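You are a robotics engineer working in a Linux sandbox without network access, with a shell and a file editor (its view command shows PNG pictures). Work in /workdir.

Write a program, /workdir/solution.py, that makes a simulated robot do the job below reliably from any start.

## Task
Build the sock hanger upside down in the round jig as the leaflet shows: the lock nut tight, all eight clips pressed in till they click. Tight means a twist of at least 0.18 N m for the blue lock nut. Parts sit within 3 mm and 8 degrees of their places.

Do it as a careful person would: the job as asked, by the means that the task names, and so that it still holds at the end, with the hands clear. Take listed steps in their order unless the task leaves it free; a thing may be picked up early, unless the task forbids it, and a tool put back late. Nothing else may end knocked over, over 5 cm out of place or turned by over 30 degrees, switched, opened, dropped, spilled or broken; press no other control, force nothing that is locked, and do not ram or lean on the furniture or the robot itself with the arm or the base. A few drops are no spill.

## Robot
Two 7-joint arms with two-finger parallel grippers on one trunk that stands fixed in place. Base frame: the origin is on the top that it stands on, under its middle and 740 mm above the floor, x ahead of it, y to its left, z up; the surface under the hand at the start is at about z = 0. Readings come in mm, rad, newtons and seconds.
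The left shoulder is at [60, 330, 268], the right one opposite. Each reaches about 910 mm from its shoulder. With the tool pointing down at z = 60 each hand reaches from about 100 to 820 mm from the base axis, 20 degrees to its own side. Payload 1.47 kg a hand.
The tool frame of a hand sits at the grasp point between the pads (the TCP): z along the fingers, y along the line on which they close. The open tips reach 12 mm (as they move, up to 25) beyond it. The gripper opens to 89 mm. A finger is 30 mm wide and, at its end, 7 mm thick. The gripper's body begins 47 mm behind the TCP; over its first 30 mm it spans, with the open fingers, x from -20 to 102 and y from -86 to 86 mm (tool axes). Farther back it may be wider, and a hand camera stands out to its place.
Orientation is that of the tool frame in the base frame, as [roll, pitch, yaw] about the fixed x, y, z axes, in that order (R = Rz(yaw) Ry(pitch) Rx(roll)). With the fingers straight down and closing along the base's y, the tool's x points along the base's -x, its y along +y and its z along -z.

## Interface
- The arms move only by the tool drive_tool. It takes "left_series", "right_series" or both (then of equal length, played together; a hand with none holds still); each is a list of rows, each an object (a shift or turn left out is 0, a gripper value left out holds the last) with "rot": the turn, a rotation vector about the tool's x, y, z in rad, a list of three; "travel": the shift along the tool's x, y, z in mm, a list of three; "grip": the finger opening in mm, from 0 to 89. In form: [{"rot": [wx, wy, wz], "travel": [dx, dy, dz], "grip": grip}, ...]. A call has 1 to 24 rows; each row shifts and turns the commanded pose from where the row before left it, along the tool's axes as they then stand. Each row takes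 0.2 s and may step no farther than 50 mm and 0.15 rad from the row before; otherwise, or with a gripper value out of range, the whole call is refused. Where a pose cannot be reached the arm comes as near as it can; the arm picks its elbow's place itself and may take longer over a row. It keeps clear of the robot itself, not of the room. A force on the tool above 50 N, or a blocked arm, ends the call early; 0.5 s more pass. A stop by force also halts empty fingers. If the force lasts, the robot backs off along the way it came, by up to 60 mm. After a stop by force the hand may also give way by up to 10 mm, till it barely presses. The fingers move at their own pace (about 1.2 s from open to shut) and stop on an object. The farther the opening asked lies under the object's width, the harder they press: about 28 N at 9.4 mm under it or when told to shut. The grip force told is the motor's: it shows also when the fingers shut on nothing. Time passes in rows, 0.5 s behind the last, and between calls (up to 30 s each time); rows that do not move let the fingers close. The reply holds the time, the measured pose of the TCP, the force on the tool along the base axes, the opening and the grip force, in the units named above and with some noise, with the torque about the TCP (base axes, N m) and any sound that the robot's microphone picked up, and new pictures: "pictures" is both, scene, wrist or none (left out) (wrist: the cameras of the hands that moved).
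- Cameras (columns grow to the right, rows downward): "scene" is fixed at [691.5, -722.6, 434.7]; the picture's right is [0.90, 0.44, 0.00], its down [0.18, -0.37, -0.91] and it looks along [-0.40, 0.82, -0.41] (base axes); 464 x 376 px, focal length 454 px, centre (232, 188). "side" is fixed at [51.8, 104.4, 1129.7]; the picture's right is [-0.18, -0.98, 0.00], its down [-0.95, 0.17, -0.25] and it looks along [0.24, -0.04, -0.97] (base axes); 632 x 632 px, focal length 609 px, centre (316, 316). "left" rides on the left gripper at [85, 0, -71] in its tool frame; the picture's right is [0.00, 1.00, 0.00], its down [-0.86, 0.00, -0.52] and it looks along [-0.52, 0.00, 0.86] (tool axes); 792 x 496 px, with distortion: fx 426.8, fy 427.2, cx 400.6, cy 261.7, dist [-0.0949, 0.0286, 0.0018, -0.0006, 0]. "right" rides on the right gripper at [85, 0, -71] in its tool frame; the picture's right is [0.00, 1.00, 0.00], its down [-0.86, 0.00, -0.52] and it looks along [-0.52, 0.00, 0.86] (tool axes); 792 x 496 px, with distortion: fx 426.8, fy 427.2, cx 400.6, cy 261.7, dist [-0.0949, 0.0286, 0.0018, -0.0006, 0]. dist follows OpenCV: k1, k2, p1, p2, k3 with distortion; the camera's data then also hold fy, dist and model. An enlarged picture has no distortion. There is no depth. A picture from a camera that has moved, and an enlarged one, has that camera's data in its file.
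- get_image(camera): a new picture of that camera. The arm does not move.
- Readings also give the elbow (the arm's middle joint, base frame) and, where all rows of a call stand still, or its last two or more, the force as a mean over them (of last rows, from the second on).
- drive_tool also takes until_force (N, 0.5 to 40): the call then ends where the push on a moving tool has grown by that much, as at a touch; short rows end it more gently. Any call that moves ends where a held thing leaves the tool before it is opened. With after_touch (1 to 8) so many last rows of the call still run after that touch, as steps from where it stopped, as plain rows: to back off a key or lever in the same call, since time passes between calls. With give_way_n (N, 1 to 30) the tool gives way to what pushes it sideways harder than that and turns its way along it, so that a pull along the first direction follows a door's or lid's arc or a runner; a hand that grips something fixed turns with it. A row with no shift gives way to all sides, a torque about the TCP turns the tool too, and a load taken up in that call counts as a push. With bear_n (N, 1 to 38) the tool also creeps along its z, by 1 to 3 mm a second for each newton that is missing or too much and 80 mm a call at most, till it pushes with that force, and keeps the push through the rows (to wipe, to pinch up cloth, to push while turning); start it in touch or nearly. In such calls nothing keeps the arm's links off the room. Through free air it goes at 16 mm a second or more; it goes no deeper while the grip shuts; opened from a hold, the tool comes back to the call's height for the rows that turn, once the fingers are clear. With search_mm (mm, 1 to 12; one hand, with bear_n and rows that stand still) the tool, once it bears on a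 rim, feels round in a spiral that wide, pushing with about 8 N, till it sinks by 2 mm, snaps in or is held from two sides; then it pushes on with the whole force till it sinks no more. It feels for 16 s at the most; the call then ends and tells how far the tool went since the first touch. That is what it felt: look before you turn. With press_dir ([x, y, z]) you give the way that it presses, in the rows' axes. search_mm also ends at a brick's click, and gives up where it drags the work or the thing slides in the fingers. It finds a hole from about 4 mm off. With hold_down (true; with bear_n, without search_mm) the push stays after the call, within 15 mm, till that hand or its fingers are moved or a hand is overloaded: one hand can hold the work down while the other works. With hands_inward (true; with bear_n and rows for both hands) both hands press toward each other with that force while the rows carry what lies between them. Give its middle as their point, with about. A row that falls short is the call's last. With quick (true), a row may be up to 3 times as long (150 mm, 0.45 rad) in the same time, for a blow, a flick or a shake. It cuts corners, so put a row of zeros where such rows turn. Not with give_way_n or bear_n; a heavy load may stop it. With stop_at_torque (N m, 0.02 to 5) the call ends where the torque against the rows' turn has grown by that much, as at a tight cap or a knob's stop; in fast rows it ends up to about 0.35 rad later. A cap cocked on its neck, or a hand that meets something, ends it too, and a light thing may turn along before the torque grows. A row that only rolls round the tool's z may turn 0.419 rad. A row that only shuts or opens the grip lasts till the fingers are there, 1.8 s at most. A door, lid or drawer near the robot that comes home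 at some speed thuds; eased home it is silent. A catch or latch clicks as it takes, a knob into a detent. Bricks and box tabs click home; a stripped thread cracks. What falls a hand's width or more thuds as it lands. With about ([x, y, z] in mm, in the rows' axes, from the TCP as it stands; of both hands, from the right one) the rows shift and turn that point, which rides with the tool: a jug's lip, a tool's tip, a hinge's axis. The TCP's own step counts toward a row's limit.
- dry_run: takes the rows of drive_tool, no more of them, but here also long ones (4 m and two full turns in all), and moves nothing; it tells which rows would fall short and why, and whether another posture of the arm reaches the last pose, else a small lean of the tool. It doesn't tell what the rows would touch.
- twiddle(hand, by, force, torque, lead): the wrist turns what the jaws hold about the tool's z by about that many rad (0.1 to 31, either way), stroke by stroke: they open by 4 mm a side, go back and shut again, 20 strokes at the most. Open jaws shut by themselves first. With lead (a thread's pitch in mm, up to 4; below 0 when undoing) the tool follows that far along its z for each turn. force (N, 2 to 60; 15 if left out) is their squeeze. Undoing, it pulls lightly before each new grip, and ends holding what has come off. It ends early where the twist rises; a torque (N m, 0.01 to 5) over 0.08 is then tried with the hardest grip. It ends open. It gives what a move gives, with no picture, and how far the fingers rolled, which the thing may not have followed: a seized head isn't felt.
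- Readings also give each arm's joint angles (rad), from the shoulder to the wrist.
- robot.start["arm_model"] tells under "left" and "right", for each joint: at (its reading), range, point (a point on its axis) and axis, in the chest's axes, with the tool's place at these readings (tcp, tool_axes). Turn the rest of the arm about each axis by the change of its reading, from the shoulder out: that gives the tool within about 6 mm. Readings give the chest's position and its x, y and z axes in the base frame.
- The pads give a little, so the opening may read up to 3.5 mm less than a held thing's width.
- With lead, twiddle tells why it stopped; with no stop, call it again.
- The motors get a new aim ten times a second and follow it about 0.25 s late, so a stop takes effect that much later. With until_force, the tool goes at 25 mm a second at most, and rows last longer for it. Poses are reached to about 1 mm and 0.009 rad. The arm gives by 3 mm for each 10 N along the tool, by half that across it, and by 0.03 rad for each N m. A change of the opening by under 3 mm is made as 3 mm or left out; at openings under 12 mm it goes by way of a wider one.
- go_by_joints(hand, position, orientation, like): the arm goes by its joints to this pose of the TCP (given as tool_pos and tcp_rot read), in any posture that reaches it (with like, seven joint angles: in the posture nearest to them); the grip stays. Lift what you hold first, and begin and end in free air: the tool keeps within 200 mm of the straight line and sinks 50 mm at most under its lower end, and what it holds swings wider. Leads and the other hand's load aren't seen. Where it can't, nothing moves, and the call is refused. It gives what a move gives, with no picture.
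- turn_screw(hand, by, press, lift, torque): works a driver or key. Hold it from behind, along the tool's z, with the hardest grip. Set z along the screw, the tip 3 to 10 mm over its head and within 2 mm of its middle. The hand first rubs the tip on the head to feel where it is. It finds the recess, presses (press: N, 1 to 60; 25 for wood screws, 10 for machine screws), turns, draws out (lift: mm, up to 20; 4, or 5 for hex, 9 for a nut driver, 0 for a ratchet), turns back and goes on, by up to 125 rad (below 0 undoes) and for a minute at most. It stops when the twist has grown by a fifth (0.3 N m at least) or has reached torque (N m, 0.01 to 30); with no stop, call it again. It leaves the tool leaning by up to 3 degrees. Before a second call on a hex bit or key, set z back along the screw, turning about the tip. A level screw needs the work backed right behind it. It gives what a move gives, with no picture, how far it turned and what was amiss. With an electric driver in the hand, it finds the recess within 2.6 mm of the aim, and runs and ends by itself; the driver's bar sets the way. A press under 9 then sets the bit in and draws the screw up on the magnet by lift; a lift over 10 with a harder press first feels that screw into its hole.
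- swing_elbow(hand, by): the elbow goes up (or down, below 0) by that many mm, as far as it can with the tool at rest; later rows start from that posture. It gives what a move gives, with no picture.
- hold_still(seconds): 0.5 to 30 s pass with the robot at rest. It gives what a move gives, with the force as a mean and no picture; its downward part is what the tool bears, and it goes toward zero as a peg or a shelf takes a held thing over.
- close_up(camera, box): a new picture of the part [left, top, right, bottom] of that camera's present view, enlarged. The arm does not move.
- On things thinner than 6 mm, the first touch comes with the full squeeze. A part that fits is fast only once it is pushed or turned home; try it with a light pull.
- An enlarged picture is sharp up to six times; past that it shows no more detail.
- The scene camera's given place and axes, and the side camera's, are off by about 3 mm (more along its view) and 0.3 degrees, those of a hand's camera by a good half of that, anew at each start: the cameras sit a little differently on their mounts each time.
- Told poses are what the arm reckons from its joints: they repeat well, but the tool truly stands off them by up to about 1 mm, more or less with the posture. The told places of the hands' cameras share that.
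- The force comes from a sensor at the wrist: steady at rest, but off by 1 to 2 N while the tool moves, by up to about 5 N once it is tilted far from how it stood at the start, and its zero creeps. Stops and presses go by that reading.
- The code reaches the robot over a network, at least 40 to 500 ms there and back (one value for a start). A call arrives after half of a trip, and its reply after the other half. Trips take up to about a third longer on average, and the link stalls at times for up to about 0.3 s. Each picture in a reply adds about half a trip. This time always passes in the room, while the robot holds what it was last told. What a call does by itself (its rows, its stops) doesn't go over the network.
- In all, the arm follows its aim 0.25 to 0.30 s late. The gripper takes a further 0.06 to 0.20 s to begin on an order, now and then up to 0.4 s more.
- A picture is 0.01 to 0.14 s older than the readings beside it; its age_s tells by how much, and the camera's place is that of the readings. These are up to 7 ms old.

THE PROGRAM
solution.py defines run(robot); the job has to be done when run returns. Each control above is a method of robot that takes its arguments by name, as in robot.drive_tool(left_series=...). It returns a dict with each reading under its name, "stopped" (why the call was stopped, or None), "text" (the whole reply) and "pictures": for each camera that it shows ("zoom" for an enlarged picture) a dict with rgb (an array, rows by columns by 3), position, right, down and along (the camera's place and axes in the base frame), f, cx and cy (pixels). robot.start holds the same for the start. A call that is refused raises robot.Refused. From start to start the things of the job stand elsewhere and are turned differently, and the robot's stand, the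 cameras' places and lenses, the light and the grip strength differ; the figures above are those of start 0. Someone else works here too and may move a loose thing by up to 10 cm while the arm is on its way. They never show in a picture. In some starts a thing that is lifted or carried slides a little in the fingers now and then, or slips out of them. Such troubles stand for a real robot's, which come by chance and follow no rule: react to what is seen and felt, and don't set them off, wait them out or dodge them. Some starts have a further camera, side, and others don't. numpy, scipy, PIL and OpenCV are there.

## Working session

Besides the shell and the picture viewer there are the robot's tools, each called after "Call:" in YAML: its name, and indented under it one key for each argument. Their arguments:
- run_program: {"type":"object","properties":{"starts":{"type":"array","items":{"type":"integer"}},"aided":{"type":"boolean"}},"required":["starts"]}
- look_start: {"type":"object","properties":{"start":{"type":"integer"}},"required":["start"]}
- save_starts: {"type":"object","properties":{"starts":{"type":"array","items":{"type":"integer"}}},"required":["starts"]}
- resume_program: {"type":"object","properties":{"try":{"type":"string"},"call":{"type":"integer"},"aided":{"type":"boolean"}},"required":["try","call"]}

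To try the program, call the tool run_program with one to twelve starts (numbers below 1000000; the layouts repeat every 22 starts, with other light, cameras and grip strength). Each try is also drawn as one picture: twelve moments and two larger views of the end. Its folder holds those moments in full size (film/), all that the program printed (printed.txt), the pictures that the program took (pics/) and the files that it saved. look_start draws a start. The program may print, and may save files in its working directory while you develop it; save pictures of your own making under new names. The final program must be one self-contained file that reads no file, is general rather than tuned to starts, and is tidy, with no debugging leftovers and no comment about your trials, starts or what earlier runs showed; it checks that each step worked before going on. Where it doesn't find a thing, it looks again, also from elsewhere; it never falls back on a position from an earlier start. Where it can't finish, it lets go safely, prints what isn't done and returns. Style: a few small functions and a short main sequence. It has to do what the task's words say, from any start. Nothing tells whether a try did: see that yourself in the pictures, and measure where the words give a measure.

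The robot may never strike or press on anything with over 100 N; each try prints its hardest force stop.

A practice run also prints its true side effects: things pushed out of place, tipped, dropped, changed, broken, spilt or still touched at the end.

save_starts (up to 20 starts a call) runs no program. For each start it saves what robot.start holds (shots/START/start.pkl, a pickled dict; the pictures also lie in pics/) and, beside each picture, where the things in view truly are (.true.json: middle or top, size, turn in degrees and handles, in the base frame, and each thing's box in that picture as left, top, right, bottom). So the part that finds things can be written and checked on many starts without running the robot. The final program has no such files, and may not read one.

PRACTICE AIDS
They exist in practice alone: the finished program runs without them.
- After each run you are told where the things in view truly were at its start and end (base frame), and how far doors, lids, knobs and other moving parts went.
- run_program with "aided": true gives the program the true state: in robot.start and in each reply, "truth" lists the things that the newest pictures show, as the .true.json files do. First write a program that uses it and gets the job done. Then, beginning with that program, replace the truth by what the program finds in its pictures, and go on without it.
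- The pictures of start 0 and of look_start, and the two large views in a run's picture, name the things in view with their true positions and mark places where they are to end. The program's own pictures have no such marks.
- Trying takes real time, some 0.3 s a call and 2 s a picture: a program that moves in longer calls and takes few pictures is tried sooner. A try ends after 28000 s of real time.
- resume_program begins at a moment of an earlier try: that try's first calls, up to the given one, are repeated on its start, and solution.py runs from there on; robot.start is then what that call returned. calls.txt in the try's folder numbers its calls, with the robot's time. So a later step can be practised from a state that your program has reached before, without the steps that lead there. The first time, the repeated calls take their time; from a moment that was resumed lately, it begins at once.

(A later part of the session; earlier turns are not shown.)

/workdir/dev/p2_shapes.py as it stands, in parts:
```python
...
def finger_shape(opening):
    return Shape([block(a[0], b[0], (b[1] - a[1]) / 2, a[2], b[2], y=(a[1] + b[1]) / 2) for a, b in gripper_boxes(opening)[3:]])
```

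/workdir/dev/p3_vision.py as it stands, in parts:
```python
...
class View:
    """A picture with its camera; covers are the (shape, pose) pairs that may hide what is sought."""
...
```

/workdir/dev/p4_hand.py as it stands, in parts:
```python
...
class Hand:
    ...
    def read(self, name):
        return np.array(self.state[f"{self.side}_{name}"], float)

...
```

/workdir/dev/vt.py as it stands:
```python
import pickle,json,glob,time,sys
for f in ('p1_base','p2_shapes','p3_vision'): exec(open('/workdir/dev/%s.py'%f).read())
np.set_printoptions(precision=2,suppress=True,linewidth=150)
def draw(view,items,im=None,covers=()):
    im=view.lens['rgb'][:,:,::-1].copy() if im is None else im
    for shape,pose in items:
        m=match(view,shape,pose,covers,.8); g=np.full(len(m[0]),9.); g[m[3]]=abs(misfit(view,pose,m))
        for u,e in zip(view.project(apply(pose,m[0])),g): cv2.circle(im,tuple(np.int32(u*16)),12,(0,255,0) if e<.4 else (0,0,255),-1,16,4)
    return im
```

Call:
run_program:
  starts: [0,1,2,3,4,5,6,7,8,9]

```text
start 0: the program ran to its end; ended at 92 s after 54 calls; force stops 0; side effects: none; picture: runs/007_start0/film.png
truly, at the start (base frame, mm): white hanger hook middle [496.0, -138.0, 50.0], turned -67.0 degrees; grey pinned hub middle [468.0, -280.0, 9.0], turned -86.0 degrees; long teal arm middle [215.0, 243.0, 8.0], turned -73.0 degrees; short orange arm middle [116.0, 433.0, 8.0], turned -85.0 degrees; long teal arm middle [281.0, 300.0, 8.0], turned -102.0 degrees; short orange arm middle [253.0, 479.0, 8.0], turned -52.0 degrees; long teal arm middle [342.0, 274.0, 8.0], turned -79.0 degrees; short orange arm middle [333.0, 463.0, 8.0], turned -95.0 degrees; long teal arm middle [412.0, 315.0, 8.0], turned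 -66.0 degrees; short orange arm middle [477.0, 446.0, 8.0], turned -64.0 degrees; yellow swivel clip middle [133.0, -125.0, 31.0], turned -53.0 degrees; yellow swivel clip middle [161.0, -161.0, 31.0], turned -53.0 degrees; yellow swivel clip middle [188.0, -198.0, 31.0], turned -53.0 degrees; yellow swivel clip middle [216.0, -235.0, 31.0], turned -53.0 degrees; yellow swivel clip middle [174.0, -95.0, 31.0], turned -53.0 degrees; yellow swivel clip middle [201.0, -132.0, 31.0], turned -53.0 degrees
truly, at the end (base frame, mm): white hanger hook middle [496.0, -138.0, 50.0], turned -67.0 degrees; grey pinned hub middle [468.0, -280.0, 9.0], turned -86.0 degrees; long teal arm middle [215.0, 243.0, 8.0], turned -73.0 degrees; short orange arm middle [116.0, 433.0, 8.0], turned -85.0 degrees; long teal arm middle [281.0, 300.0, 8.0], turned -102.0 degrees; short orange arm middle [253.0, 479.0, 8.0], turned -52.0 degrees; long teal arm middle [342.0, 274.0, 8.0], turned -79.0 degrees; short orange arm middle [333.0, 463.0, 8.0], turned -95.0 degrees; long teal arm middle [412.0, 315.0, 8.0], turned -66.0 degrees; short orange arm middle [477.0, 446.0, 8.0], turned -64.0 degrees; yellow swivel clip middle [133.0, -125.0, 31.0], turned -53.0 degrees; yellow swivel clip middle [161.0, -161.0, 31.0], turned -53.0 degrees; yellow swivel clip middle [188.0, -198.0, 31.0], turned -53.0 degrees; yellow swivel clip middle [216.0, -235.0, 31.0], turned -53.0 degrees; yellow swivel clip middle [174.0, -95.0, 31.0], turned -53.0 degrees; yellow swivel clip middle [201.0, -132.0, 31.0], turned -53.0 degrees
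left [363.973  50.353   0.024] 89.55592975567212 [ 0.434  1.524 -5.307  0.002 -0.008  0.009] rms 0.1255108638304648 2230 [ 0.672 -0.216 -0.007  2.389 -0.005  0.969  2.135]
0 [469.9 339.3 330.2] [ 0.606 -0.278 -0.541  1.99  -0.148  1.396  0.105] None
1 [300.8 470.5 300.4] [ 0.094 -0.785 -0.433  2.416 -0.302  1.471  1.107] None
2 [330.4 200.5 299.9] [ 1.023 -0.7   -0.424  2.379 -0.265  1.417 -0.469] None
right [364.416  49.084  -0.049] 89.89269780636997 [-0.669 -1.688 -1.153  0.003 -0.001  0.002] rms 0.08254829018296704 2229 [ 0.265  0.063  0.71   2.096 -0.049  1.004 -2.094]
0 [ 469.6 -241.3  330.6] [-0.211 -0.222  0.375  1.963  0.086  1.386  0.14 ] None
1 [ 300.4 -371.3  299.5] [-0.525 -0.867  0.234  2.503  0.18   1.487  0.911] None
2 [ 330.4 -101.6  299.9] [ 0.288 -0.454  0.335  2.243  0.152  1.335 -0.639] None
time_s: 91.8
left_tool_pos: [290.1, 469.4, 280.6]
left_tcp_rot: [-3.14, -0.003, 0.0]
left_ft_force: [-0.3, -0.2, 0.3]
left_torque: [0.03, -0.05, -0.01]
left_gripper_width: 88.8
left_grasp_force: 0.1
left_joint angles: [0.363, -0.965, -0.606, 2.48, -0.49, 1.532, 0.005]
left_elbow: [-132.0, 435.0, 470.0]
right_tool_pos: [290.3, -470.0, 279.2]
right_tcp_rot: [3.136, 0.002, 0.004]
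right_ft_force: [-0.1, -0.3, 0.0]
right_torque: [0.03, -0.02, 0.01]
right_gripper_width: 88.8
right_grasp_force: 0.1
right_joint angles: [-0.332, -0.749, -0.155, 2.513, -0.113, 1.37, -0.426]
right_elbow: [-95.0, -284.9, 518.0]
right joints allow a turn about the tool's z of: [5.236, -4.189]
chest position: [-0.0, -0.1, 268.1]
chest axes: [[1.0, 0.0, 0.0], [0.0, 1.0, 0.0], [0.0, 0.0, 1.0]]

start 1: the program ran to its end; ended at 113 s after 53 calls; force stops 0; side effects: none; picture: runs/007_start1/film.png
truly, at the start (base frame, mm): white hanger hook middle [485.0, -84.0, 50.0], turned -116.0 degrees; grey pinned hub middle [521.0, -267.0, 9.0], turned -87.0 degrees; long teal arm middle [152.0, 261.0, 8.0], turned -76.0 degrees; short orange arm middle [372.0, 328.0, 8.0], turned -103.0 degrees; long teal arm middle [228.0, 195.0, 8.0], turned -78.0 degrees; short orange arm middle [289.0, 405.0, 8.0], turned -99.0 degrees; long teal arm middle [318.0, 253.0, 8.0], turned -99.0 degrees; short orange arm middle [354.0, 437.0, 8.0], turned -88.0 degrees; long teal arm middle [425.0, 268.0, 8.0], turned -97.0 degrees; short orange arm middle [507.0, 462.0, 8.0], turned -104.0 degrees; yellow swivel clip middle [167.0, -140.0, 31.0], turned -71.0 degrees; yellow swivel clip middle [182.0, -184.0, 31.0], turned -71.0 degrees; yellow swivel clip middle [198.0, -227.0, 31.0], turned -71.0 degrees; yellow swivel clip middle [213.0, -271.0, 31.0], turned -71.0 degrees; yellow swivel clip middle [214.0, -124.0, 31.0], turned -71.0 degrees; yellow swivel clip middle [229.0, -167.0, 31.0], turned -71.0 degrees
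truly, at the end (base frame, mm): white hanger hook middle [485.0, -84.0, 50.0], turned -116.0 degrees; grey pinned hub middle [521.0, -267.0, 9.0], turned -87.0 degrees; long teal arm middle [152.0, 261.0, 8.0], turned -76.0 degrees; short orange arm middle [372.0, 328.0, 8.0], turned -103.0 degrees; long teal arm middle [228.0, 195.0, 8.0], turned -78.0 degrees; short orange arm middle [289.0, 405.0, 8.0], turned -99.0 degrees; long teal arm middle [318.0, 253.0, 8.0], turned -99.0 degrees; short orange arm middle [354.0, 437.0, 8.0], turned -88.0 degrees; long teal arm middle [425.0, 268.0, 8.0], turned -97.0 degrees; short orange arm middle [507.0, 462.0, 8.0], turned -104.0 degrees; yellow swivel clip middle [167.0, -140.0, 31.0], turned -71.0 degrees; yellow swivel clip middle [182.0, -184.0, 31.0], turned -71.0 degrees; yellow swivel clip middle [198.0, -227.0, 31.0], turned -71.0 degrees; yellow swivel clip middle [213.0, -271.0, 31.0], turned -71.0 degrees; yellow swivel clip middle [214.0, -124.0, 31.0], turned -71.0 degrees; yellow swivel clip middle [229.0, -167.0, 31.0], turned -71.0 degrees
left [364.21   49.628  -0.245] 89.83773263389061 [-0.254  1.001 -4.129 -0.001 -0.001  0.002] rms 0.099068272194559 2230 [ 0.471 -0.209  0.185  2.377  0.051  0.974  2.087]
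0 [469.9 339.7 330. ] [ 0.415 -0.257 -0.382  1.997 -0.098  1.384  0.068] None
1 [299.5 469.6 300. ] [-0.023 -0.764 -0.354  2.428 -0.244  1.447  1.044] None
2 [330.8 199.8 299.5] [ 0.897 -0.661 -0.335  2.379 -0.206  1.4   -0.531] None
right [364.994  49.924   0.281] 89.11276593874464 [ 1.089  1.179  1.474 -0.005 -0.006  0.012] rms 0.13327594076193214 2237 [-0.072  0.07   1.049  2.119 -0.073  0.988 -2.08 ]
0 [ 469.8 -240.1  329.9] [-0.735 -0.319  0.813  1.962  0.229  1.405  0.007] None
1 [ 300.2 -370.4  300.3] [-0.934 -0.976  0.473  2.477  0.386  1.588  0.653] None
2 [330.2 -99.9 300.2] [-0.147 -0.574  0.665  2.234  0.349  1.384 -0.829] None
time_s: 112.4
left_tool_pos: [290.7, 469.8, 280.4]
left_tcp_rot: [3.142, 0.002, 0.0]
left_ft_force: [-0.1, -0.4, -0.3]
left_torque: [0.06, -0.02, 0.01]
left_gripper_width: 88.8
left_grasp_force: 0.2
left_joint angles: [0.257, -0.902, -0.552, 2.484, -0.426, 1.492, -0.07]
left_elbow: [-129.0, 408.0, 485.0]
right_tool_pos: [290.4, -469.6, 279.6]
right_tcp_rot: [3.14, 0.002, 0.004]
right_ft_force: [-0.2, -0.2, 0.0]
right_torque: [0.02, -0.02, 0.0]
right_gripper_width: 88.8
right_grasp_force: 0.0
right_joint angles: [-0.738, -0.744, 0.145, 2.51, 0.098, 1.372, -0.654]
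right_elbow: [-53.1, -215.9, 518.9]
right joints allow a turn about the tool's z of: [5.236, -4.189]
chest position: [0.0, 0.0, 267.8]
chest axes: [[1.0, 0.0, 0.0], [0.0, 1.0, 0.0], [0.0, 0.0, 1.0]]

start 2: the program ran to its end; ended at 93 s after 53 calls; force stops 0; side effects: none; picture: runs/007_start2/film.png
truly, at the start (base frame, mm): white hanger hook middle [440.0, -180.0, 50.0], turned -126.0 degrees; grey pinned hub middle [431.0, -286.0, 9.0], turned -91.0 degrees; long teal arm middle [205.0, 314.0, 8.0], turned -129.0 degrees; short orange arm middle [164.0, 453.0, 8.0], turned -95.0 degrees; long teal arm middle [188.0, 161.0, 8.0], turned -63.0 degrees; short orange arm middle [293.0, 470.0, 8.0], turned -86.0 degrees; long teal arm middle [290.0, 295.0, 8.0], turned -97.0 degrees; short orange arm middle [447.0, 445.0, 8.0], turned -95.0 degrees; long teal arm middle [377.0, 239.0, 8.0], turned -85.0 degrees; short orange arm middle [494.0, 386.0, 8.0], turned -106.0 degrees; yellow swivel clip middle [262.0, -173.0, 31.0], turned -95.0 degrees; yellow swivel clip middle [257.0, -219.0, 31.0], turned -95.0 degrees; yellow swivel clip middle [253.0, -265.0, 31.0], turned -95.0 degrees; yellow swivel clip middle [249.0, -310.0, 31.0], turned -95.0 degrees; yellow swivel clip middle [311.0, -177.0, 31.0], turned -95.0 degrees; yellow swivel clip middle [307.0, -223.0, 31.0], turned -95.0 degrees
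truly, at the end (base frame, mm): white hanger hook middle [440.0, -180.0, 50.0], turned -126.0 degrees; grey pinned hub middle [431.0, -286.0, 9.0], turned -91.0 degrees; long teal arm middle [205.0, 314.0, 8.0], turned -129.0 degrees; short orange arm middle [164.0, 453.0, 8.0], turned -95.0 degrees; long teal arm middle [188.0, 161.0, 8.0], turned -63.0 degrees; short orange arm middle [293.0, 470.0, 8.0], turned -86.0 degrees; long teal arm middle [290.0, 295.0, 8.0], turned -97.0 degrees; short orange arm middle [447.0, 445.0, 8.0], turned -95.0 degrees; long teal arm middle [377.0, 239.0, 8.0], turned -85.0 degrees; short orange arm middle [494.0, 386.0, 8.0], turned -106.0 degrees; yellow swivel clip middle [262.0, -173.0, 31.0], turned -95.0 degrees; yellow swivel clip middle [257.0, -219.0, 31.0], turned -95.0 degrees; yellow swivel clip middle [253.0, -265.0, 31.0], turned -95.0 degrees; yellow swivel clip middle [249.0, -310.0, 31.0], turned -95.0 degrees; yellow swivel clip middle [311.0, -177.0, 31.0], turned -95.0 degrees; yellow swivel clip middle [307.0, -223.0, 31.0], turned -95.0 degrees
left [364.834  50.76    0.021] 90.03617231718934 [-1.849 -0.581 -1.902 -0.002 -0.001 -0.003] rms 0.08474155854068192 2235 [ 0.424 -0.218  0.229  2.388  0.059  0.967  2.077]
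0 [470.6 340.5 330.1] [ 0.363 -0.244 -0.34   1.988 -0.08   1.389  0.044] None
1 [300.7 471.9 300.4] [-0.075 -0.749 -0.321  2.428 -0.223  1.435  1.011] None
2 [330.4 201.  300.1] [ 0.826 -0.651 -0.284  2.382 -0.169  1.393 -0.578] None
right [364.931  49.709   0.106] 89.70138830401106 [-0.803 -1.334 -1.647  0.001 -0.002  0.004] rms 0.10203615731154399 2231 [-0.182  0.119  1.175  2.1   -0.133  1.002 -2.033]
0 [ 469.9 -239.7  330. ] [-0.829 -0.344  0.887  1.951  0.262  1.421 -0.019] None
1 [ 300.4 -371.1  300. ] [-1.016 -1.009  0.515  2.471  0.428  1.614  0.588] None
2 [ 329.8 -100.6  299.8] [-0.223 -0.606  0.717  2.229  0.387  1.407 -0.864] None
time_s: 92.5
left_tool_pos: [289.7, 470.2, 280.0]
left_tcp_rot: [-3.14, 0.002, 0.0]
left_ft_force: [0.2, 0.1, 0.1]
left_torque: [-0.02, 0.03, 0.0]
left_gripper_width: 88.8
left_grasp_force: 0.1
left_joint angles: [0.199, -0.883, -0.518, 2.491, -0.396, 1.473, -0.106]
left_elbow: [-127.9, 394.9, 489.1]
right_tool_pos: [290.6, -469.9, 279.4]
right_tcp_rot: [-3.138, 0.002, 0.003]
right_ft_force: [0.1, -0.2, -0.1]
right_torque: [0.03, 0.02, 0.01]
right_gripper_width: 88.8
right_grasp_force: 0.0
right_joint angles: [-0.806, -0.749, 0.192, 2.508, 0.134, 1.377, -0.695]
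right_elbow: [-45.0, -205.8, 518.1]
right joints allow a turn about the tool's z of: [5.236, -4.189]
chest position: [-0.2, 0.0, 268.0]
chest axes: [[1.0, 0.0, 0.0], [0.0, 1.0, 0.0], [0.0, 0.0, 1.0]]

start 3: the program ran to its end; ended at 91 s after 53 calls; force stops 0; side effects: none; picture: runs/007_start3/film.png
truly, at the start (base frame, mm): white hanger hook middle [490.0, -181.0, 50.0], turned -59.0 degrees; grey pinned hub middle [496.0, -301.0, 9.0], turned -54.0 degrees; long teal arm middle [215.0, 204.0, 8.0], turned -57.0 degrees; short orange arm middle [219.0, 373.0, 8.0], turned -52.0 degrees; long teal arm middle [295.0, 293.0, 8.0], turned -91.0 degrees; short orange arm middle [297.0, 426.0, 8.0], turned -83.0 degrees; long teal arm middle [338.0, 280.0, 8.0], turned -84.0 degrees; short orange arm middle [349.0, 416.0, 8.0], turned -99.0 degrees; long teal arm middle [434.0, 251.0, 8.0], turned -93.0 degrees; short orange arm middle [426.0, 484.0, 8.0], turned -73.0 degrees; yellow swivel clip middle [273.0, -183.0, 31.0], turned -113.0 degrees; yellow swivel clip middle [255.0, -226.0, 31.0], turned -113.0 degrees; yellow swivel clip middle [237.0, -268.0, 31.0], turned -113.0 degrees; yellow swivel clip middle [219.0, -310.0, 31.0], turned -113.0 degrees; yellow swivel clip middle [319.0, -203.0, 31.0], turned -113.0 degrees; yellow swivel clip middle [301.0, -245.0, 31.0], turned -113.0 degrees
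truly, at the end (base frame, mm): white hanger hook middle [490.0, -181.0, 50.0], turned -59.0 degrees; grey pinned hub middle [496.0, -301.0, 9.0], turned -54.0 degrees; long teal arm middle [215.0, 204.0, 8.0], turned -57.0 degrees; short orange arm middle [219.0, 373.0, 8.0], turned -52.0 degrees; long teal arm middle [295.0, 293.0, 8.0], turned -91.0 degrees; short orange arm middle [297.0, 426.0, 8.0], turned -83.0 degrees; long teal arm middle [338.0, 280.0, 8.0], turned -84.0 degrees; short orange arm middle [349.0, 416.0, 8.0], turned -99.0 degrees; long teal arm middle [434.0, 251.0, 8.0], turned -93.0 degrees; short orange arm middle [426.0, 484.0, 8.0], turned -73.0 degrees; yellow swivel clip middle [273.0, -183.0, 31.0], turned -113.0 degrees; yellow swivel clip middle [255.0, -226.0, 31.0], turned -113.0 degrees; yellow swivel clip middle [237.0, -268.0, 31.0], turned -113.0 degrees; yellow swivel clip middle [219.0, -310.0, 31.0], turned -113.0 degrees; yellow swivel clip middle [319.0, -203.0, 31.0], turned -113.0 degrees; yellow swivel clip middle [301.0, -245.0, 31.0], turned -113.0 degrees
left [365.314  49.642   0.303] 89.63300074904441 [-0.875 -0.013  1.134 -0.003 -0.001  0.004] rms 0.09148302254524383 2237 [ 0.384 -0.211  0.272  2.379  0.068  0.976  2.066]
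0 [469.9 339.4 329. ] [ 0.33  -0.25  -0.305  1.998 -0.08   1.379  0.049] None
1 [300.9 470.  300.8] [-0.119 -0.737 -0.29   2.426 -0.195  1.433  0.993] None
2 [329.7 200.  299.9] [ 0.771 -0.644 -0.241  2.384 -0.147  1.388 -0.592] None
right [364.971  50.504   0.45 ] 90.23386460602116 [-0.182  1.936 -0.364  0.001 -0.    -0.003] rms 0.13072629079379847 2235 [ 0.255  0.035  0.709  2.126 -0.03   0.986 -2.115]
0 [ 470.  -238.7  329.3] [-0.213 -0.216  0.387  1.962  0.075  1.382  0.147] None
1 [ 300.9 -369.7  300.2] [-0.522 -0.86   0.239  2.496  0.178  1.492  0.922] None
2 [329.7 -99.8 299.8] [ 0.271 -0.461  0.356  2.246  0.161  1.328 -0.648] None
time_s: 91.4
left_tool_pos: [290.5, 469.6, 280.2]
left_tcp_rot: [-3.135, 0.004, -0.002]
left_ft_force: [-0.6, -0.1, 0.1]
left_torque: [0.01, -0.08, 0.01]
left_gripper_width: 88.9
left_grasp_force: 0.1
left_joint angles: [0.164, -0.864, -0.492, 2.492, -0.377, 1.461, -0.129]
left_elbow: [-126.0, 385.9, 493.0]
right_tool_pos: [289.3, -470.3, 280.2]
right_tcp_rot: [-3.14, -0.002, -0.002]
right_ft_force: [0.2, -0.1, 0.3]
right_torque: [0.03, 0.03, -0.01]
right_gripper_width: 88.9
right_grasp_force: 0.0
right_joint angles: [-0.342, -0.749, -0.154, 2.51, -0.105, 1.375, -0.433]
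right_elbow: [-95.0, -283.0, 518.0]
right joints allow a turn about the tool's z of: [5.236, -4.189]
chest position: [-0.0, -0.0, 268.0]
chest axes: [[1.0, 0.0, 0.0], [0.0, 1.0, 0.0], [0.0, 0.0, 1.0]]

start 4: the program ran to its end; ended at 99 s after 53 calls; force stops 0; side effects: none; picture: runs/007_start4/film.png
truly, at the start (base frame, mm): white hanger hook middle [460.0, -225.0, 50.0], turned -85.0 degrees; grey pinned hub middle [492.0, -349.0, 9.0], turned -104.0 degrees; long teal arm middle [137.0, 177.0, 8.0], turned -120.0 degrees; short orange arm middle [161.0, 335.0, 8.0], turned -110.0 degrees; long teal arm middle [268.0, 112.0, 8.0], turned -99.0 degrees; short orange arm middle [282.0, 368.0, 8.0], turned -113.0 degrees; long teal arm middle [335.0, 143.0, 8.0], turned -105.0 degrees; short orange arm middle [341.0, 308.0, 8.0], turned -88.0 degrees; long teal arm middle [415.0, 204.0, 8.0], turned -65.0 degrees; short orange arm middle [497.0, 255.0, 8.0], turned -104.0 degrees; yellow swivel clip middle [244.0, -245.0, 31.0], turned -108.0 degrees; yellow swivel clip middle [229.0, -289.0, 31.0], turned -108.0 degrees; yellow swivel clip middle [215.0, -332.0, 31.0], turned -108.0 degrees; yellow swivel clip middle [201.0, -376.0, 31.0], turned -108.0 degrees; yellow swivel clip middle [291.0, -261.0, 31.0], turned -108.0 degrees; yellow swivel clip middle [277.0, -304.0, 31.0], turned -108.0 degrees
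truly, at the end (base frame, mm): white hanger hook middle [460.0, -225.0, 50.0], turned -85.0 degrees; grey pinned hub middle [492.0, -349.0, 9.0], turned -104.0 degrees; long teal arm middle [137.0, 177.0, 8.0], turned -120.0 degrees; short orange arm middle [161.0, 335.0, 8.0], turned -110.0 degrees; long teal arm middle [268.0, 112.0, 8.0], turned -99.0 degrees; short orange arm middle [282.0, 368.0, 8.0], turned -113.0 degrees; long teal arm middle [335.0, 143.0, 8.0], turned -105.0 degrees; short orange arm middle [341.0, 308.0, 8.0], turned -88.0 degrees; long teal arm middle [415.0, 204.0, 8.0], turned -65.0 degrees; short orange arm middle [497.0, 255.0, 8.0], turned -104.0 degrees; yellow swivel clip middle [244.0, -245.0, 31.0], turned -108.0 degrees; yellow swivel clip middle [229.0, -289.0, 31.0], turned -108.0 degrees; yellow swivel clip middle [215.0, -332.0, 31.0], turned -108.0 degrees; yellow swivel clip middle [201.0, -376.0, 31.0], turned -108.0 degrees; yellow swivel clip middle [291.0, -261.0, 31.0], turned -108.0 degrees; yellow swivel clip middle [277.0, -304.0, 31.0], turned -108.0 degrees
left [365.346 -50.281   0.112] 90.13068175549736 [ 1.103  1.045  0.816  0.003 -0.     0.002] rms 0.09266392537240872 2234 [ 0.665  0.042  0.171  2.112 -0.012  0.99   2.149]
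0 [470.3 239.8 330.2] [ 0.426 -0.199 -0.188  1.955 -0.035  1.389  0.251] None
1 [299.7 369.7 300.4] [ 0.066 -0.846 -0.15   2.501 -0.119  1.48   1.278] None
2 [330.  100.5 300.7] [ 0.929 -0.431 -0.185  2.241 -0.079  1.328 -0.421] None
right [365.472 -49.878   0.153] 89.93740817882819 [-0.427  0.355  0.382  0.002 -0.    -0.002] rms 0.08538215402172186 2236 [ 0.557 -0.218  0.248  2.382  0.063  0.974 -2.169]
0 [ 470.2 -339.9  329.8] [-0.065 -0.232  0.035  1.991  0.009  1.384 -0.038] None
1 [ 300.1 -470.7  300.3] [-0.452 -0.702 -0.056  2.433 -0.037  1.407  0.812] None
2 [ 329.7 -200.3  300.6] [ 0.412 -0.616  0.028  2.381  0.016  1.382 -0.768] None
time_s: 99.0
left_tool_pos: [290.9, 469.5, 279.5]
left_tcp_rot: [-3.14, 0.005, 0.005]
left_ft_force: [0.3, -0.1, 0.1]
left_torque: [0.02, 0.05, 0.0]
left_gripper_width: 88.8
left_grasp_force: 0.1
left_joint angles: [0.223, -0.885, -0.532, 2.487, -0.408, 1.48, -0.086]
left_elbow: [-126.9, 400.0, 488.9]
right_tool_pos: [290.4, -469.8, 280.6]
right_tcp_rot: [-3.14, -0.002, -0.005]
right_ft_force: [0.1, 0.1, 0.0]
right_torque: [-0.03, 0.01, 0.0]
right_gripper_width: 88.8
right_grasp_force: 0.1
right_joint angles: [-0.15, -0.775, -0.29, 2.503, -0.202, 1.395, -0.319]
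right_elbow: [-109.0, -320.0, 513.0]
right joints allow a turn about the tool's z of: [5.236, -4.189]
chest position: [0.1, 0.1, 268.0]
chest axes: [[1.0, 0.0, 0.0], [0.0, 1.0, 0.0], [0.0, 0.0, 1.0]]

start 5: the program ran to its end; ended at 93 s after 53 calls; force stops 0; side effects: none; picture: runs/007_start5/film.png
truly, at the start (base frame, mm): white hanger hook middle [393.0, -132.0, 50.0], turned -89.0 degrees; grey pinned hub middle [400.0, -263.0, 9.0], turned -97.0 degrees; long teal arm middle [175.0, 187.0, 8.0], turned -115.0 degrees; short orange arm middle [189.0, 356.0, 8.0], turned -90.0 degrees; long teal arm middle [246.0, 253.0, 8.0], turned -92.0 degrees; short orange arm middle [217.0, 477.0, 8.0], turned -66.0 degrees; long teal arm middle [296.0, 314.0, 8.0], turned -86.0 degrees; short orange arm middle [297.0, 463.0, 8.0], turned -91.0 degrees; long teal arm middle [347.0, 315.0, 8.0], turned -88.0 degrees; short orange arm middle [361.0, 441.0, 8.0], turned -81.0 degrees; yellow swivel clip middle [240.0, -138.0, 31.0], turned -128.0 degrees; yellow swivel clip middle [212.0, -175.0, 31.0], turned -128.0 degrees; yellow swivel clip middle [184.0, -211.0, 31.0], turned -128.0 degrees; yellow swivel clip middle [156.0, -247.0, 31.0], turned -128.0 degrees; yellow swivel clip middle [279.0, -168.0, 31.0], turned -128.0 degrees; yellow swivel clip middle [251.0, -205.0, 31.0], turned -128.0 degrees
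truly, at the end (base frame, mm): white hanger hook middle [393.0, -132.0, 50.0], turned -89.0 degrees; grey pinned hub middle [400.0, -263.0, 9.0], turned -97.0 degrees; long teal arm middle [175.0, 187.0, 8.0], turned -115.0 degrees; short orange arm middle [189.0, 356.0, 8.0], turned -90.0 degrees; long teal arm middle [246.0, 253.0, 8.0], turned -92.0 degrees; short orange arm middle [217.0, 477.0, 8.0], turned -66.0 degrees; long teal arm middle [296.0, 314.0, 8.0], turned -86.0 degrees; short orange arm middle [297.0, 463.0, 8.0], turned -91.0 degrees; long teal arm middle [347.0, 315.0, 8.0], turned -88.0 degrees; short orange arm middle [361.0, 441.0, 8.0], turned -81.0 degrees; yellow swivel clip middle [240.0, -138.0, 31.0], turned -128.0 degrees; yellow swivel clip middle [212.0, -175.0, 31.0], turned -128.0 degrees; yellow swivel clip middle [184.0, -211.0, 31.0], turned -128.0 degrees; yellow swivel clip middle [156.0, -247.0, 31.0], turned -128.0 degrees; yellow swivel clip middle [279.0, -168.0, 31.0], turned -128.0 degrees; yellow swivel clip middle [251.0, -205.0, 31.0], turned -128.0 degrees
left [314.771  50.787   0.196] 90.17590804902382 [ 1.202  0.569 -2.029 -0.003  0.002 -0.003] rms 0.10238212688264296 2238 [ 0.302 -0.365  0.426  2.494  0.178  0.993  1.965]
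0 [469.8 340.7 330.5] [ 0.225 -0.241 -0.22   1.993 -0.054  1.386  0.026] None
1 [300.2 471.2 300.4] [-0.201 -0.719 -0.234  2.426 -0.161  1.428  0.949] None
2 [329.1 200.4 299.7] [ 0.693 -0.635 -0.182  2.386 -0.113  1.384 -0.627] None
right [314.614  50.116   0.205] 89.99749927004294 [-0.066 -0.016  0.011  0.002 -0.004  0.001] rms 0.10138265318143062 2226 [ 0.202 -0.098  0.829  2.232  0.089  0.976 -2.203]
0 [ 470.5 -239.7  329.6] [-0.494 -0.26   0.621  1.967  0.15   1.382  0.082] None
1 [ 300.  -369.9  300.6] [-0.768 -0.918  0.382  2.485  0.304  1.543  0.759] None
2 [ 329.4 -100.8  299.7] [ 0.033 -0.506  0.538  2.236  0.258  1.361 -0.742] None
time_s: 93.2
left_tool_pos: [290.2, 469.9, 280.1]
left_tcp_rot: [-3.131, 0.005, -0.002]
left_ft_force: [0.5, -0.2, 0.0]
left_torque: [0.04, 0.08, 0.0]
left_gripper_width: 88.7
left_grasp_force: 0.1
left_joint angles: [0.082, -0.834, -0.44, 2.498, -0.335, 1.44, -0.18]
left_elbow: [-123.0, 368.0, 500.0]
right_tool_pos: [290.3, -469.9, 280.0]
right_tcp_rot: [-3.141, 0.0, 0.0]
right_ft_force: [0.2, -0.3, -0.3]
right_torque: [0.05, 0.01, -0.02]
right_gripper_width: 88.7
right_grasp_force: 0.1
right_joint angles: [-0.559, -0.735, 0.01, 2.51, 0.007, 1.367, -0.552]
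right_elbow: [-73.2, -245.9, 521.2]
right joints allow a turn about the tool's z of: [5.236, -4.189]
chest position: [0.2, 0.2, 267.9]
chest axes: [[1.0, 0.0, 0.0], [0.0, 1.0, 0.0], [0.0, 0.0, 1.0]]

start 6: the program ran to its end; ended at 109 s after 53 calls; force stops 0; side effects: none; picture: runs/007_start6/film.png
truly, at the start (base frame, mm): white hanger hook middle [502.0, -73.0, 50.0], turned -106.0 degrees; grey pinned hub middle [531.0, -201.0, 9.0], turned -84.0 degrees; long teal arm middle [179.0, 193.0, 8.0], turned -73.0 degrees; short orange arm middle [150.0, 429.0, 8.0], turned -86.0 degrees; long teal arm middle [267.0, 288.0, 8.0], turned -103.0 degrees; short orange arm middle [190.0, 426.0, 8.0], turned -91.0 degrees; long teal arm middle [438.0, 220.0, 8.0], turned -76.0 degrees; short orange arm middle [275.0, 450.0, 8.0], turned -73.0 degrees; long teal arm middle [349.0, 296.0, 8.0], turned -62.0 degrees; short orange arm middle [446.0, 430.0, 8.0], turned -104.0 degrees; yellow swivel clip middle [303.0, -172.0, 31.0], turned -122.0 degrees; yellow swivel clip middle [278.0, -211.0, 31.0], turned -122.0 degrees; yellow swivel clip middle [254.0, -250.0, 31.0], turned -122.0 degrees; yellow swivel clip middle [229.0, -289.0, 31.0], turned -122.0 degrees; yellow swivel clip middle [345.0, -199.0, 31.0], turned -122.0 degrees; yellow swivel clip middle [321.0, -238.0, 31.0], turned -122.0 degrees
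truly, at the end (base frame, mm): white hanger hook middle [502.0, -73.0, 50.0], turned -106.0 degrees; grey pinned hub middle [531.0, -201.0, 9.0], turned -84.0 degrees; long teal arm middle [179.0, 193.0, 8.0], turned -73.0 degrees; short orange arm middle [150.0, 429.0, 8.0], turned -86.0 degrees; long teal arm middle [267.0, 288.0, 8.0], turned -103.0 degrees; short orange arm middle [190.0, 426.0, 8.0], turned -91.0 degrees; long teal arm middle [438.0, 220.0, 8.0], turned -76.0 degrees; short orange arm middle [275.0, 450.0, 8.0], turned -73.0 degrees; long teal arm middle [349.0, 296.0, 8.0], turned -62.0 degrees; short orange arm middle [446.0, 430.0, 8.0], turned -104.0 degrees; yellow swivel clip middle [303.0, -172.0, 31.0], turned -122.0 degrees; yellow swivel clip middle [278.0, -211.0, 31.0], turned -122.0 degrees; yellow swivel clip middle [254.0, -250.0, 31.0], turned -122.0 degrees; yellow swivel clip middle [229.0, -289.0, 31.0], turned -122.0 degrees; yellow swivel clip middle [345.0, -199.0, 31.0], turned -122.0 degrees; yellow swivel clip middle [321.0, -238.0, 31.0], turned -122.0 degrees
left [365.195  50.857   0.358] 89.48467857797274 [ 1.9    0.387 -0.375  0.004 -0.004  0.006] rms 0.10435348745682262 2238 [ 0.841 -0.204 -0.166  2.374 -0.038  0.972  2.161]
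0 [470.6 341.1 329.3] [ 0.834 -0.33  -0.728  1.991 -0.225  1.403  0.169] None
1 [300.1 471.3 300. ] [ 0.213 -0.833 -0.508  2.412 -0.367  1.501  1.182] None
2 [329.7 200.8 300.1] [ 1.19  -0.75  -0.534  2.367 -0.351  1.459 -0.382] None
right [364.647  50.09    0.072] 89.6901843764175 [-2.251 -0.587 -2.619  0.    -0.003  0.006] rms 0.12683283170397536 2233 [ 0.239  0.045  0.726  2.119 -0.038  0.99  -2.105]
0 [ 470.3 -239.6  330.2] [-0.232 -0.22   0.398  1.96   0.086  1.384  0.143] None
1 [ 299.8 -370.3  300. ] [-0.534 -0.866  0.241  2.499  0.183  1.492  0.911] None
2 [ 330.4 -100.8  300.1] [ 0.283 -0.452  0.344  2.239  0.15   1.335 -0.646] None
time_s: 109.0
left_tool_pos: [290.7, 470.2, 280.9]
left_tcp_rot: [3.14, 0.001, -0.002]
left_ft_force: [0.0, 0.1, -0.3]
left_torque: [-0.02, 0.0, -0.01]
left_gripper_width: 88.8
left_grasp_force: 0.1
left_joint angles: [0.492, -1.031, -0.668, 2.461, -0.559, 1.597, 0.091]
left_elbow: [-128.2, 467.0, 454.1]
right_tool_pos: [290.1, -469.5, 280.8]
right_tcp_rot: [3.141, 0.004, 0.005]
right_ft_force: [-0.3, 0.1, 0.0]
right_torque: [-0.01, -0.03, -0.01]
right_gripper_width: 88.8
right_grasp_force: 0.0
right_joint angles: [-0.347, -0.744, -0.145, 2.506, -0.099, 1.377, -0.44]
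right_elbow: [-93.1, -282.0, 518.7]
right joints allow a turn about the tool's z of: [5.236, -4.189]
chest position: [0.0, 0.0, 267.9]
chest axes: [[1.0, 0.0, 0.0], [0.0, 1.0, 0.0], [0.0, 0.0, 1.0]]

start 7: the program ran to its end; ended at 111 s after 53 calls; force stops 0; side effects: none; picture: runs/007_start7/film.png
truly, at the start (base frame, mm): white hanger hook middle [448.0, -253.0, 50.0], turned -113.0 degrees; grey pinned hub middle [466.0, -421.0, 9.0], turned -85.0 degrees; long teal arm middle [193.0, 134.0, 8.0], turned -103.0 degrees; short orange arm middle [238.0, 360.0, 8.0], turned -85.0 degrees; long teal arm middle [280.0, 195.0, 8.0], turned -73.0 degrees; short orange arm middle [275.0, 385.0, 8.0], turned -91.0 degrees; long teal arm middle [336.0, 218.0, 8.0], turned -85.0 degrees; short orange arm middle [460.0, 320.0, 8.0], turned -93.0 degrees; long teal arm middle [384.0, 213.0, 8.0], turned -93.0 degrees; short orange arm middle [316.0, 369.0, 8.0], turned -87.0 degrees; yellow swivel clip middle [196.0, -202.0, 31.0], turned -87.0 degrees; yellow swivel clip middle [199.0, -248.0, 31.0], turned -87.0 degrees; yellow swivel clip middle [201.0, -294.0, 31.0], turned -87.0 degrees; yellow swivel clip middle [203.0, -340.0, 31.0], turned -87.0 degrees; yellow swivel clip middle [246.0, -199.0, 31.0], turned -87.0 degrees; yellow swivel clip middle [249.0, -245.0, 31.0], turned -87.0 degrees
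truly, at the end (base frame, mm): white hanger hook middle [448.0, -253.0, 50.0], turned -113.0 degrees; grey pinned hub middle [466.0, -421.0, 9.0], turned -85.0 degrees; long teal arm middle [193.0, 134.0, 8.0], turned -103.0 degrees; short orange arm middle [238.0, 360.0, 8.0], turned -85.0 degrees; long teal arm middle [280.0, 195.0, 8.0], turned -73.0 degrees; short orange arm middle [275.0, 385.0, 8.0], turned -91.0 degrees; long teal arm middle [336.0, 218.0, 8.0], turned -85.0 degrees; short orange arm middle [460.0, 320.0, 8.0], turned -93.0 degrees; long teal arm middle [384.0, 213.0, 8.0], turned -93.0 degrees; short orange arm middle [316.0, 369.0, 8.0], turned -87.0 degrees; yellow swivel clip middle [196.0, -202.0, 31.0], turned -87.0 degrees; yellow swivel clip middle [199.0, -248.0, 31.0], turned -87.0 degrees; yellow swivel clip middle [201.0, -294.0, 31.0], turned -87.0 degrees; yellow swivel clip middle [203.0, -340.0, 31.0], turned -87.0 degrees; yellow swivel clip middle [246.0, -199.0, 31.0], turned -87.0 degrees; yellow swivel clip middle [249.0, -245.0, 31.0], turned -87.0 degrees
left [365.472 -49.915   0.151] 90.30871363548226 [ 0.965  1.493  1.352  0.    -0.001 -0.001] rms 0.09372955733278418 2235 [ 0.892  0.035 -0.058  2.117  0.007  0.991  2.133]
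0 [469.6 240.5 329.9] [ 0.768 -0.232 -0.487  1.962 -0.11   1.388  0.312] None
1 [300.6 370.1 300.7] [ 0.297 -0.88  -0.3    2.491 -0.23   1.511  1.415] None
2 [330.3  99.8 300.2] [ 1.222 -0.471 -0.417  2.241 -0.192  1.339 -0.311] None
right [364.769 -49.975  -0.008] 90.06042549909728 [-0.277  0.664 -1.687 -0.001 -0.003 -0.003] rms 0.09857768125076916 2240 [ 0.56  -0.216  0.246  2.381  0.07   0.972 -2.182]
0 [ 470.  -339.8  329.9] [-0.07  -0.232  0.04   1.993  0.01   1.382 -0.028] None
1 [ 300.6 -470.2  300.4] [-0.454 -0.698 -0.051  2.431 -0.037  1.41   0.812] None
2 [ 330.  -199.8  299.9] [ 0.414 -0.623  0.026  2.389  0.017  1.37  -0.768] None
time_s: 110.7
left_tool_pos: [290.2, 469.7, 280.8]
left_tcp_rot: [-3.14, 0.004, -0.002]
left_ft_force: [0.2, 0.1, -0.5]
left_torque: [-0.02, 0.03, 0.0]
left_gripper_width: 88.9
left_grasp_force: 0.0
left_joint angles: [0.429, -0.993, -0.637, 2.468, -0.524, 1.567, 0.047]
left_elbow: [-129.1, 451.1, 463.1]
right_tool_pos: [289.6, -469.6, 280.9]
right_tcp_rot: [-3.14, -0.004, 0.002]
right_ft_force: [0.0, -0.2, 0.3]
right_torque: [0.04, 0.0, 0.0]
right_gripper_width: 88.9
right_grasp_force: 0.1
right_joint angles: [-0.145, -0.78, -0.293, 2.505, -0.206, 1.396, -0.323]
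right_elbow: [-111.0, -320.9, 512.0]
right joints allow a turn about the tool's z of: [5.236, -4.189]
chest position: [0.1, -0.1, 268.0]
chest axes: [[1.0, 0.0, 0.0], [0.0, 1.0, 0.0], [0.0, 0.0, 1.0]]

start 8: the program ran to its end; ended at 91 s after 53 calls; force stops 0; side effects: none; picture: runs/007_start8/film.png
truly, at the start (base frame, mm): white hanger hook middle [423.0, -188.0, 50.0], turned -102.0 degrees; grey pinned hub middle [363.0, -325.0, 9.0], turned -84.0 degrees; long teal arm middle [181.0, 278.0, 8.0], turned -58.0 degrees; short orange arm middle [191.0, 432.0, 8.0], turned -69.0 degrees; long teal arm middle [261.0, 255.0, 8.0], turned -92.0 degrees; short orange arm middle [243.0, 444.0, 8.0], turned -95.0 degrees; long teal arm middle [314.0, 274.0, 8.0], turned -98.0 degrees; short orange arm middle [323.0, 455.0, 8.0], turned -104.0 degrees; long teal arm middle [370.0, 243.0, 8.0], turned -88.0 degrees; short orange arm middle [489.0, 388.0, 8.0], turned -72.0 degrees; yellow swivel clip middle [211.0, -101.0, 31.0], turned -99.0 degrees; yellow swivel clip middle [204.0, -147.0, 31.0], turned -99.0 degrees; yellow swivel clip middle [197.0, -192.0, 31.0], turned -99.0 degrees; yellow swivel clip middle [190.0, -238.0, 31.0], turned -99.0 degrees; yellow swivel clip middle [261.0, -109.0, 31.0], turned -99.0 degrees; yellow swivel clip middle [254.0, -154.0, 31.0], turned -99.0 degrees
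truly, at the end (base frame, mm): white hanger hook middle [423.0, -188.0, 50.0], turned -102.0 degrees; grey pinned hub middle [363.0, -325.0, 9.0], turned -84.0 degrees; long teal arm middle [181.0, 278.0, 8.0], turned -58.0 degrees; short orange arm middle [191.0, 432.0, 8.0], turned -69.0 degrees; long teal arm middle [261.0, 255.0, 8.0], turned -92.0 degrees; short orange arm middle [243.0, 444.0, 8.0], turned -95.0 degrees; long teal arm middle [314.0, 274.0, 8.0], turned -98.0 degrees; short orange arm middle [323.0, 455.0, 8.0], turned -104.0 degrees; long teal arm middle [370.0, 243.0, 8.0], turned -88.0 degrees; short orange arm middle [489.0, 388.0, 8.0], turned -72.0 degrees; yellow swivel clip middle [211.0, -101.0, 31.0], turned -99.0 degrees; yellow swivel clip middle [204.0, -147.0, 31.0], turned -99.0 degrees; yellow swivel clip middle [197.0, -192.0, 31.0], turned -99.0 degrees; yellow swivel clip middle [190.0, -238.0, 31.0], turned -99.0 degrees; yellow swivel clip middle [261.0, -109.0, 31.0], turned -99.0 degrees; yellow swivel clip middle [254.0, -154.0, 31.0], turned -99.0 degrees
left [364.497  48.91   -0.058] 89.61602957414166 [ 1.285  0.858 -0.562 -0.005 -0.001  0.005] rms 0.1486873597846975 2240 [ 0.827 -0.204 -0.147  2.379 -0.035  0.963  2.15 ]
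0 [470.2 338.7 330. ] [ 0.794 -0.319 -0.691  1.991 -0.208  1.401  0.164] None
1 [300.3 469.  299.7] [ 0.197 -0.822 -0.49   2.414 -0.356  1.499  1.173] None
2 [329.8 199.6 300.4] [ 1.152 -0.735 -0.508  2.368 -0.33   1.447 -0.398] None
right [365.217  49.003  -0.119] 89.78289682733453 [-0.069  0.768 -2.925  0.003 -0.004  0.001] rms 0.09407159329957755 2234 [-0.25   0.073  1.23   2.126 -0.079  0.998 -2.07 ]
0 [ 470.  -240.8  330.6] [-1.08  -0.49   1.031  1.943  0.412  1.473 -0.154] None
1 [ 300.2 -370.9  300. ] [-1.178 -1.093  0.581  2.459  0.51   1.684  0.478] None
2 [ 330.7 -101.1  300.4] [-0.407 -0.707  0.819  2.215  0.499  1.468 -0.974] None
time_s: 91.0
left_tool_pos: [290.2, 469.8, 279.9]
left_tcp_rot: [3.137, 0.006, 0.006]
left_ft_force: [0.2, -0.1, 0.3]
left_torque: [0.03, 0.04, 0.0]
left_gripper_width: 88.8
left_grasp_force: 0.0
left_joint angles: [0.476, -1.021, -0.665, 2.463, -0.548, 1.59, 0.082]
left_elbow: [-127.9, 463.0, 456.0]
right_tool_pos: [290.2, -469.7, 280.2]
right_tcp_rot: [-3.142, 0.002, 0.0]
right_ft_force: [-0.2, 0.0, -0.2]
right_torque: [0.0, -0.02, 0.0]
right_gripper_width: 88.8
right_grasp_force: 0.1
right_joint angles: [-0.984, -0.782, 0.319, 2.503, 0.225, 1.401, -0.792]
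right_elbow: [-21.0, -178.2, 510.9]
right joints allow a turn about the tool's z of: [5.236, -4.189]
chest position: [-0.1, 0.1, 268.0]
chest axes: [[1.0, 0.0, 0.0], [0.0, 1.0, 0.0], [0.0, 0.0, 1.0]]
head pan, tilt: [0.129, 1.059]

start 9: the program ran to its end; ended at 99 s after 54 calls; force stops 0; side effects: none; picture: runs/007_start9/film.png
truly, at the start (base frame, mm): white hanger hook middle [567.0, -82.0, 50.0], turned -71.0 degrees; grey pinned hub middle [463.0, -218.0, 9.0], turned -118.0 degrees; long teal arm middle [175.0, 352.0, 8.0], turned -88.0 degrees; short orange arm middle [118.0, 497.0, 8.0], turned -127.0 degrees; long teal arm middle [254.0, 364.0, 8.0], turned -89.0 degrees; short orange arm middle [425.0, 433.0, 8.0], turned -87.0 degrees; long teal arm middle [321.0, 331.0, 8.0], turned -85.0 degrees; short orange arm middle [227.0, 510.0, 8.0], turned -114.0 degrees; long teal arm middle [380.0, 375.0, 8.0], turned -99.0 degrees; short orange arm middle [448.0, 545.0, 8.0], turned -81.0 degrees; yellow swivel clip middle [280.0, -52.0, 31.0], turned -116.0 degrees; yellow swivel clip middle [260.0, -93.0, 31.0], turned -116.0 degrees; yellow swivel clip middle [240.0, -134.0, 31.0], turned -116.0 degrees; yellow swivel clip middle [220.0, -176.0, 31.0], turned -116.0 degrees; yellow swivel clip middle [325.0, -73.0, 31.0], turned -116.0 degrees; yellow swivel clip middle [305.0, -115.0, 31.0], turned -116.0 degrees
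truly, at the end (base frame, mm): white hanger hook middle [567.0, -82.0, 50.0], turned -71.0 degrees; grey pinned hub middle [463.0, -218.0, 9.0], turned -118.0 degrees; long teal arm middle [175.0, 352.0, 8.0], turned -88.0 degrees; short orange arm middle [118.0, 497.0, 8.0], turned -127.0 degrees; long teal arm middle [254.0, 364.0, 8.0], turned -89.0 degrees; short orange arm middle [425.0, 433.0, 8.0], turned -87.0 degrees; long teal arm middle [321.0, 331.0, 8.0], turned -85.0 degrees; short orange arm middle [227.0, 510.0, 8.0], turned -114.0 degrees; long teal arm middle [380.0, 375.0, 8.0], turned -99.0 degrees; short orange arm middle [448.0, 545.0, 8.0], turned -81.0 degrees; yellow swivel clip middle [280.0, -52.0, 31.0], turned -116.0 degrees; yellow swivel clip middle [260.0, -93.0, 31.0], turned -116.0 degrees; yellow swivel clip middle [240.0, -134.0, 31.0], turned -116.0 degrees; yellow swivel clip middle [220.0, -176.0, 31.0], turned -116.0 degrees; yellow swivel clip middle [325.0, -73.0, 31.0], turned -116.0 degrees; yellow swivel clip middle [305.0, -115.0, 31.0], turned -116.0 degrees
left [364.57  150.095   0.193] 90.32961441614287 [ 0.466  0.099 -0.97   0.001  0.004 -0.004] rms 0.10146630587642738 2220 [ 0.787 -0.431 -0.316  2.553 -0.155  1.009  2.251]
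0 [469.6 440.2 330. ] [ 1.031 -0.456 -1.045  1.929 -0.393  1.466  0.084] None
1 [300.6 570.  300.5] [ 0.29  -0.745 -0.775  2.251 -0.501  1.489  1.011] None
2 [329.7 300.2 300.5] [ 1.15  -1.004 -0.641  2.402 -0.531  1.634 -0.463] None
right [366.431 149.373   0.124] 89.856863403196 [-0.588  0.596  2.66   0.002  0.     0.001] rms 0.08502599221851614 2226 [ 0.002  0.878  1.459  1.723 -0.892  1.389 -1.581]
0 [ 470.2 -140.2  330.8] [-1.339  0.314  1.957  1.841 -0.302  1.428  0.681] None
1 [ 299.9 -270.1  300. ] [-2.138  0.958  2.667  2.471 -0.382  1.574  2.012] None
2 [329.7  -0.7 299.9] [-0.949  0.471  2.059  2.009 -0.417  1.386  0.04 ] None
time_s: 98.5
left_tool_pos: [290.2, 470.4, 280.4]
left_tcp_rot: [-3.138, 0.005, -0.001]
left_ft_force: [0.1, 0.3, 0.2]
left_torque: [-0.04, 0.03, 0.0]
left_gripper_width: 88.9
left_grasp_force: 0.0
left_joint angles: [0.572, -1.086, -0.696, 2.456, -0.607, 1.646, 0.15]
left_elbow: [-123.9, 488.8, 440.2]
right_tool_pos: [290.4, -470.4, 279.5]
right_tcp_rot: [3.142, -0.002, -0.002]
right_ft_force: [-0.4, 0.2, -0.1]
right_torque: [-0.03, -0.07, 0.0]
right_gripper_width: 88.9
right_grasp_force: 0.0
right_joint angles: [-2.314, 1.297, 2.388, 2.429, -0.749, 1.826, 0.347]
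right_elbow: [-97.2, -554.1, 383.9]
right joints allow a turn about the tool's z of: [3.142, -4.189]
chest position: [0.1, -0.0, 267.9]
chest axes: [[1.0, 0.0, 0.0], [0.0, 1.0, 0.0], [0.0, 0.0, 1.0]]
```

```bash
ls /workdir/runs
```

```text
002_start0
003_start0
004_start0
005_start0
006_start0
007_start0
007_start1
007_start2
007_start3
007_start4
007_start5
007_start6
007_start7
007_start8
007_start9
```

```bash
cd /workdir; cat >> dev/vt.py <<'EOF'
def load(f):
    p=pickle.load(open(f,'rb')); v=View(p,p['error'],p['gains']); v.covers=[(finger_shape(p['width']),p['tool'])]; return v
EOF
cat > /tmp/t3.py <<'EOF'
exec(open('/workdir/dev/vt.py').read())
ims=[]
for i in (0,9):
  for h in ('left','right'):
    ims.append(np.hstack([cv2.resize(load(f'runs/007_start{i}/{h}{k}.pkl').lens['rgb'][:,:,::-1],None,fx=.6,fy=.6,interpolation=3) for k in range(3)]))
cv2.imwrite('/tmp/a.png',np.vstack(ims))
EOF
python3 /tmp/t3.py
```

```text
(no output)
```

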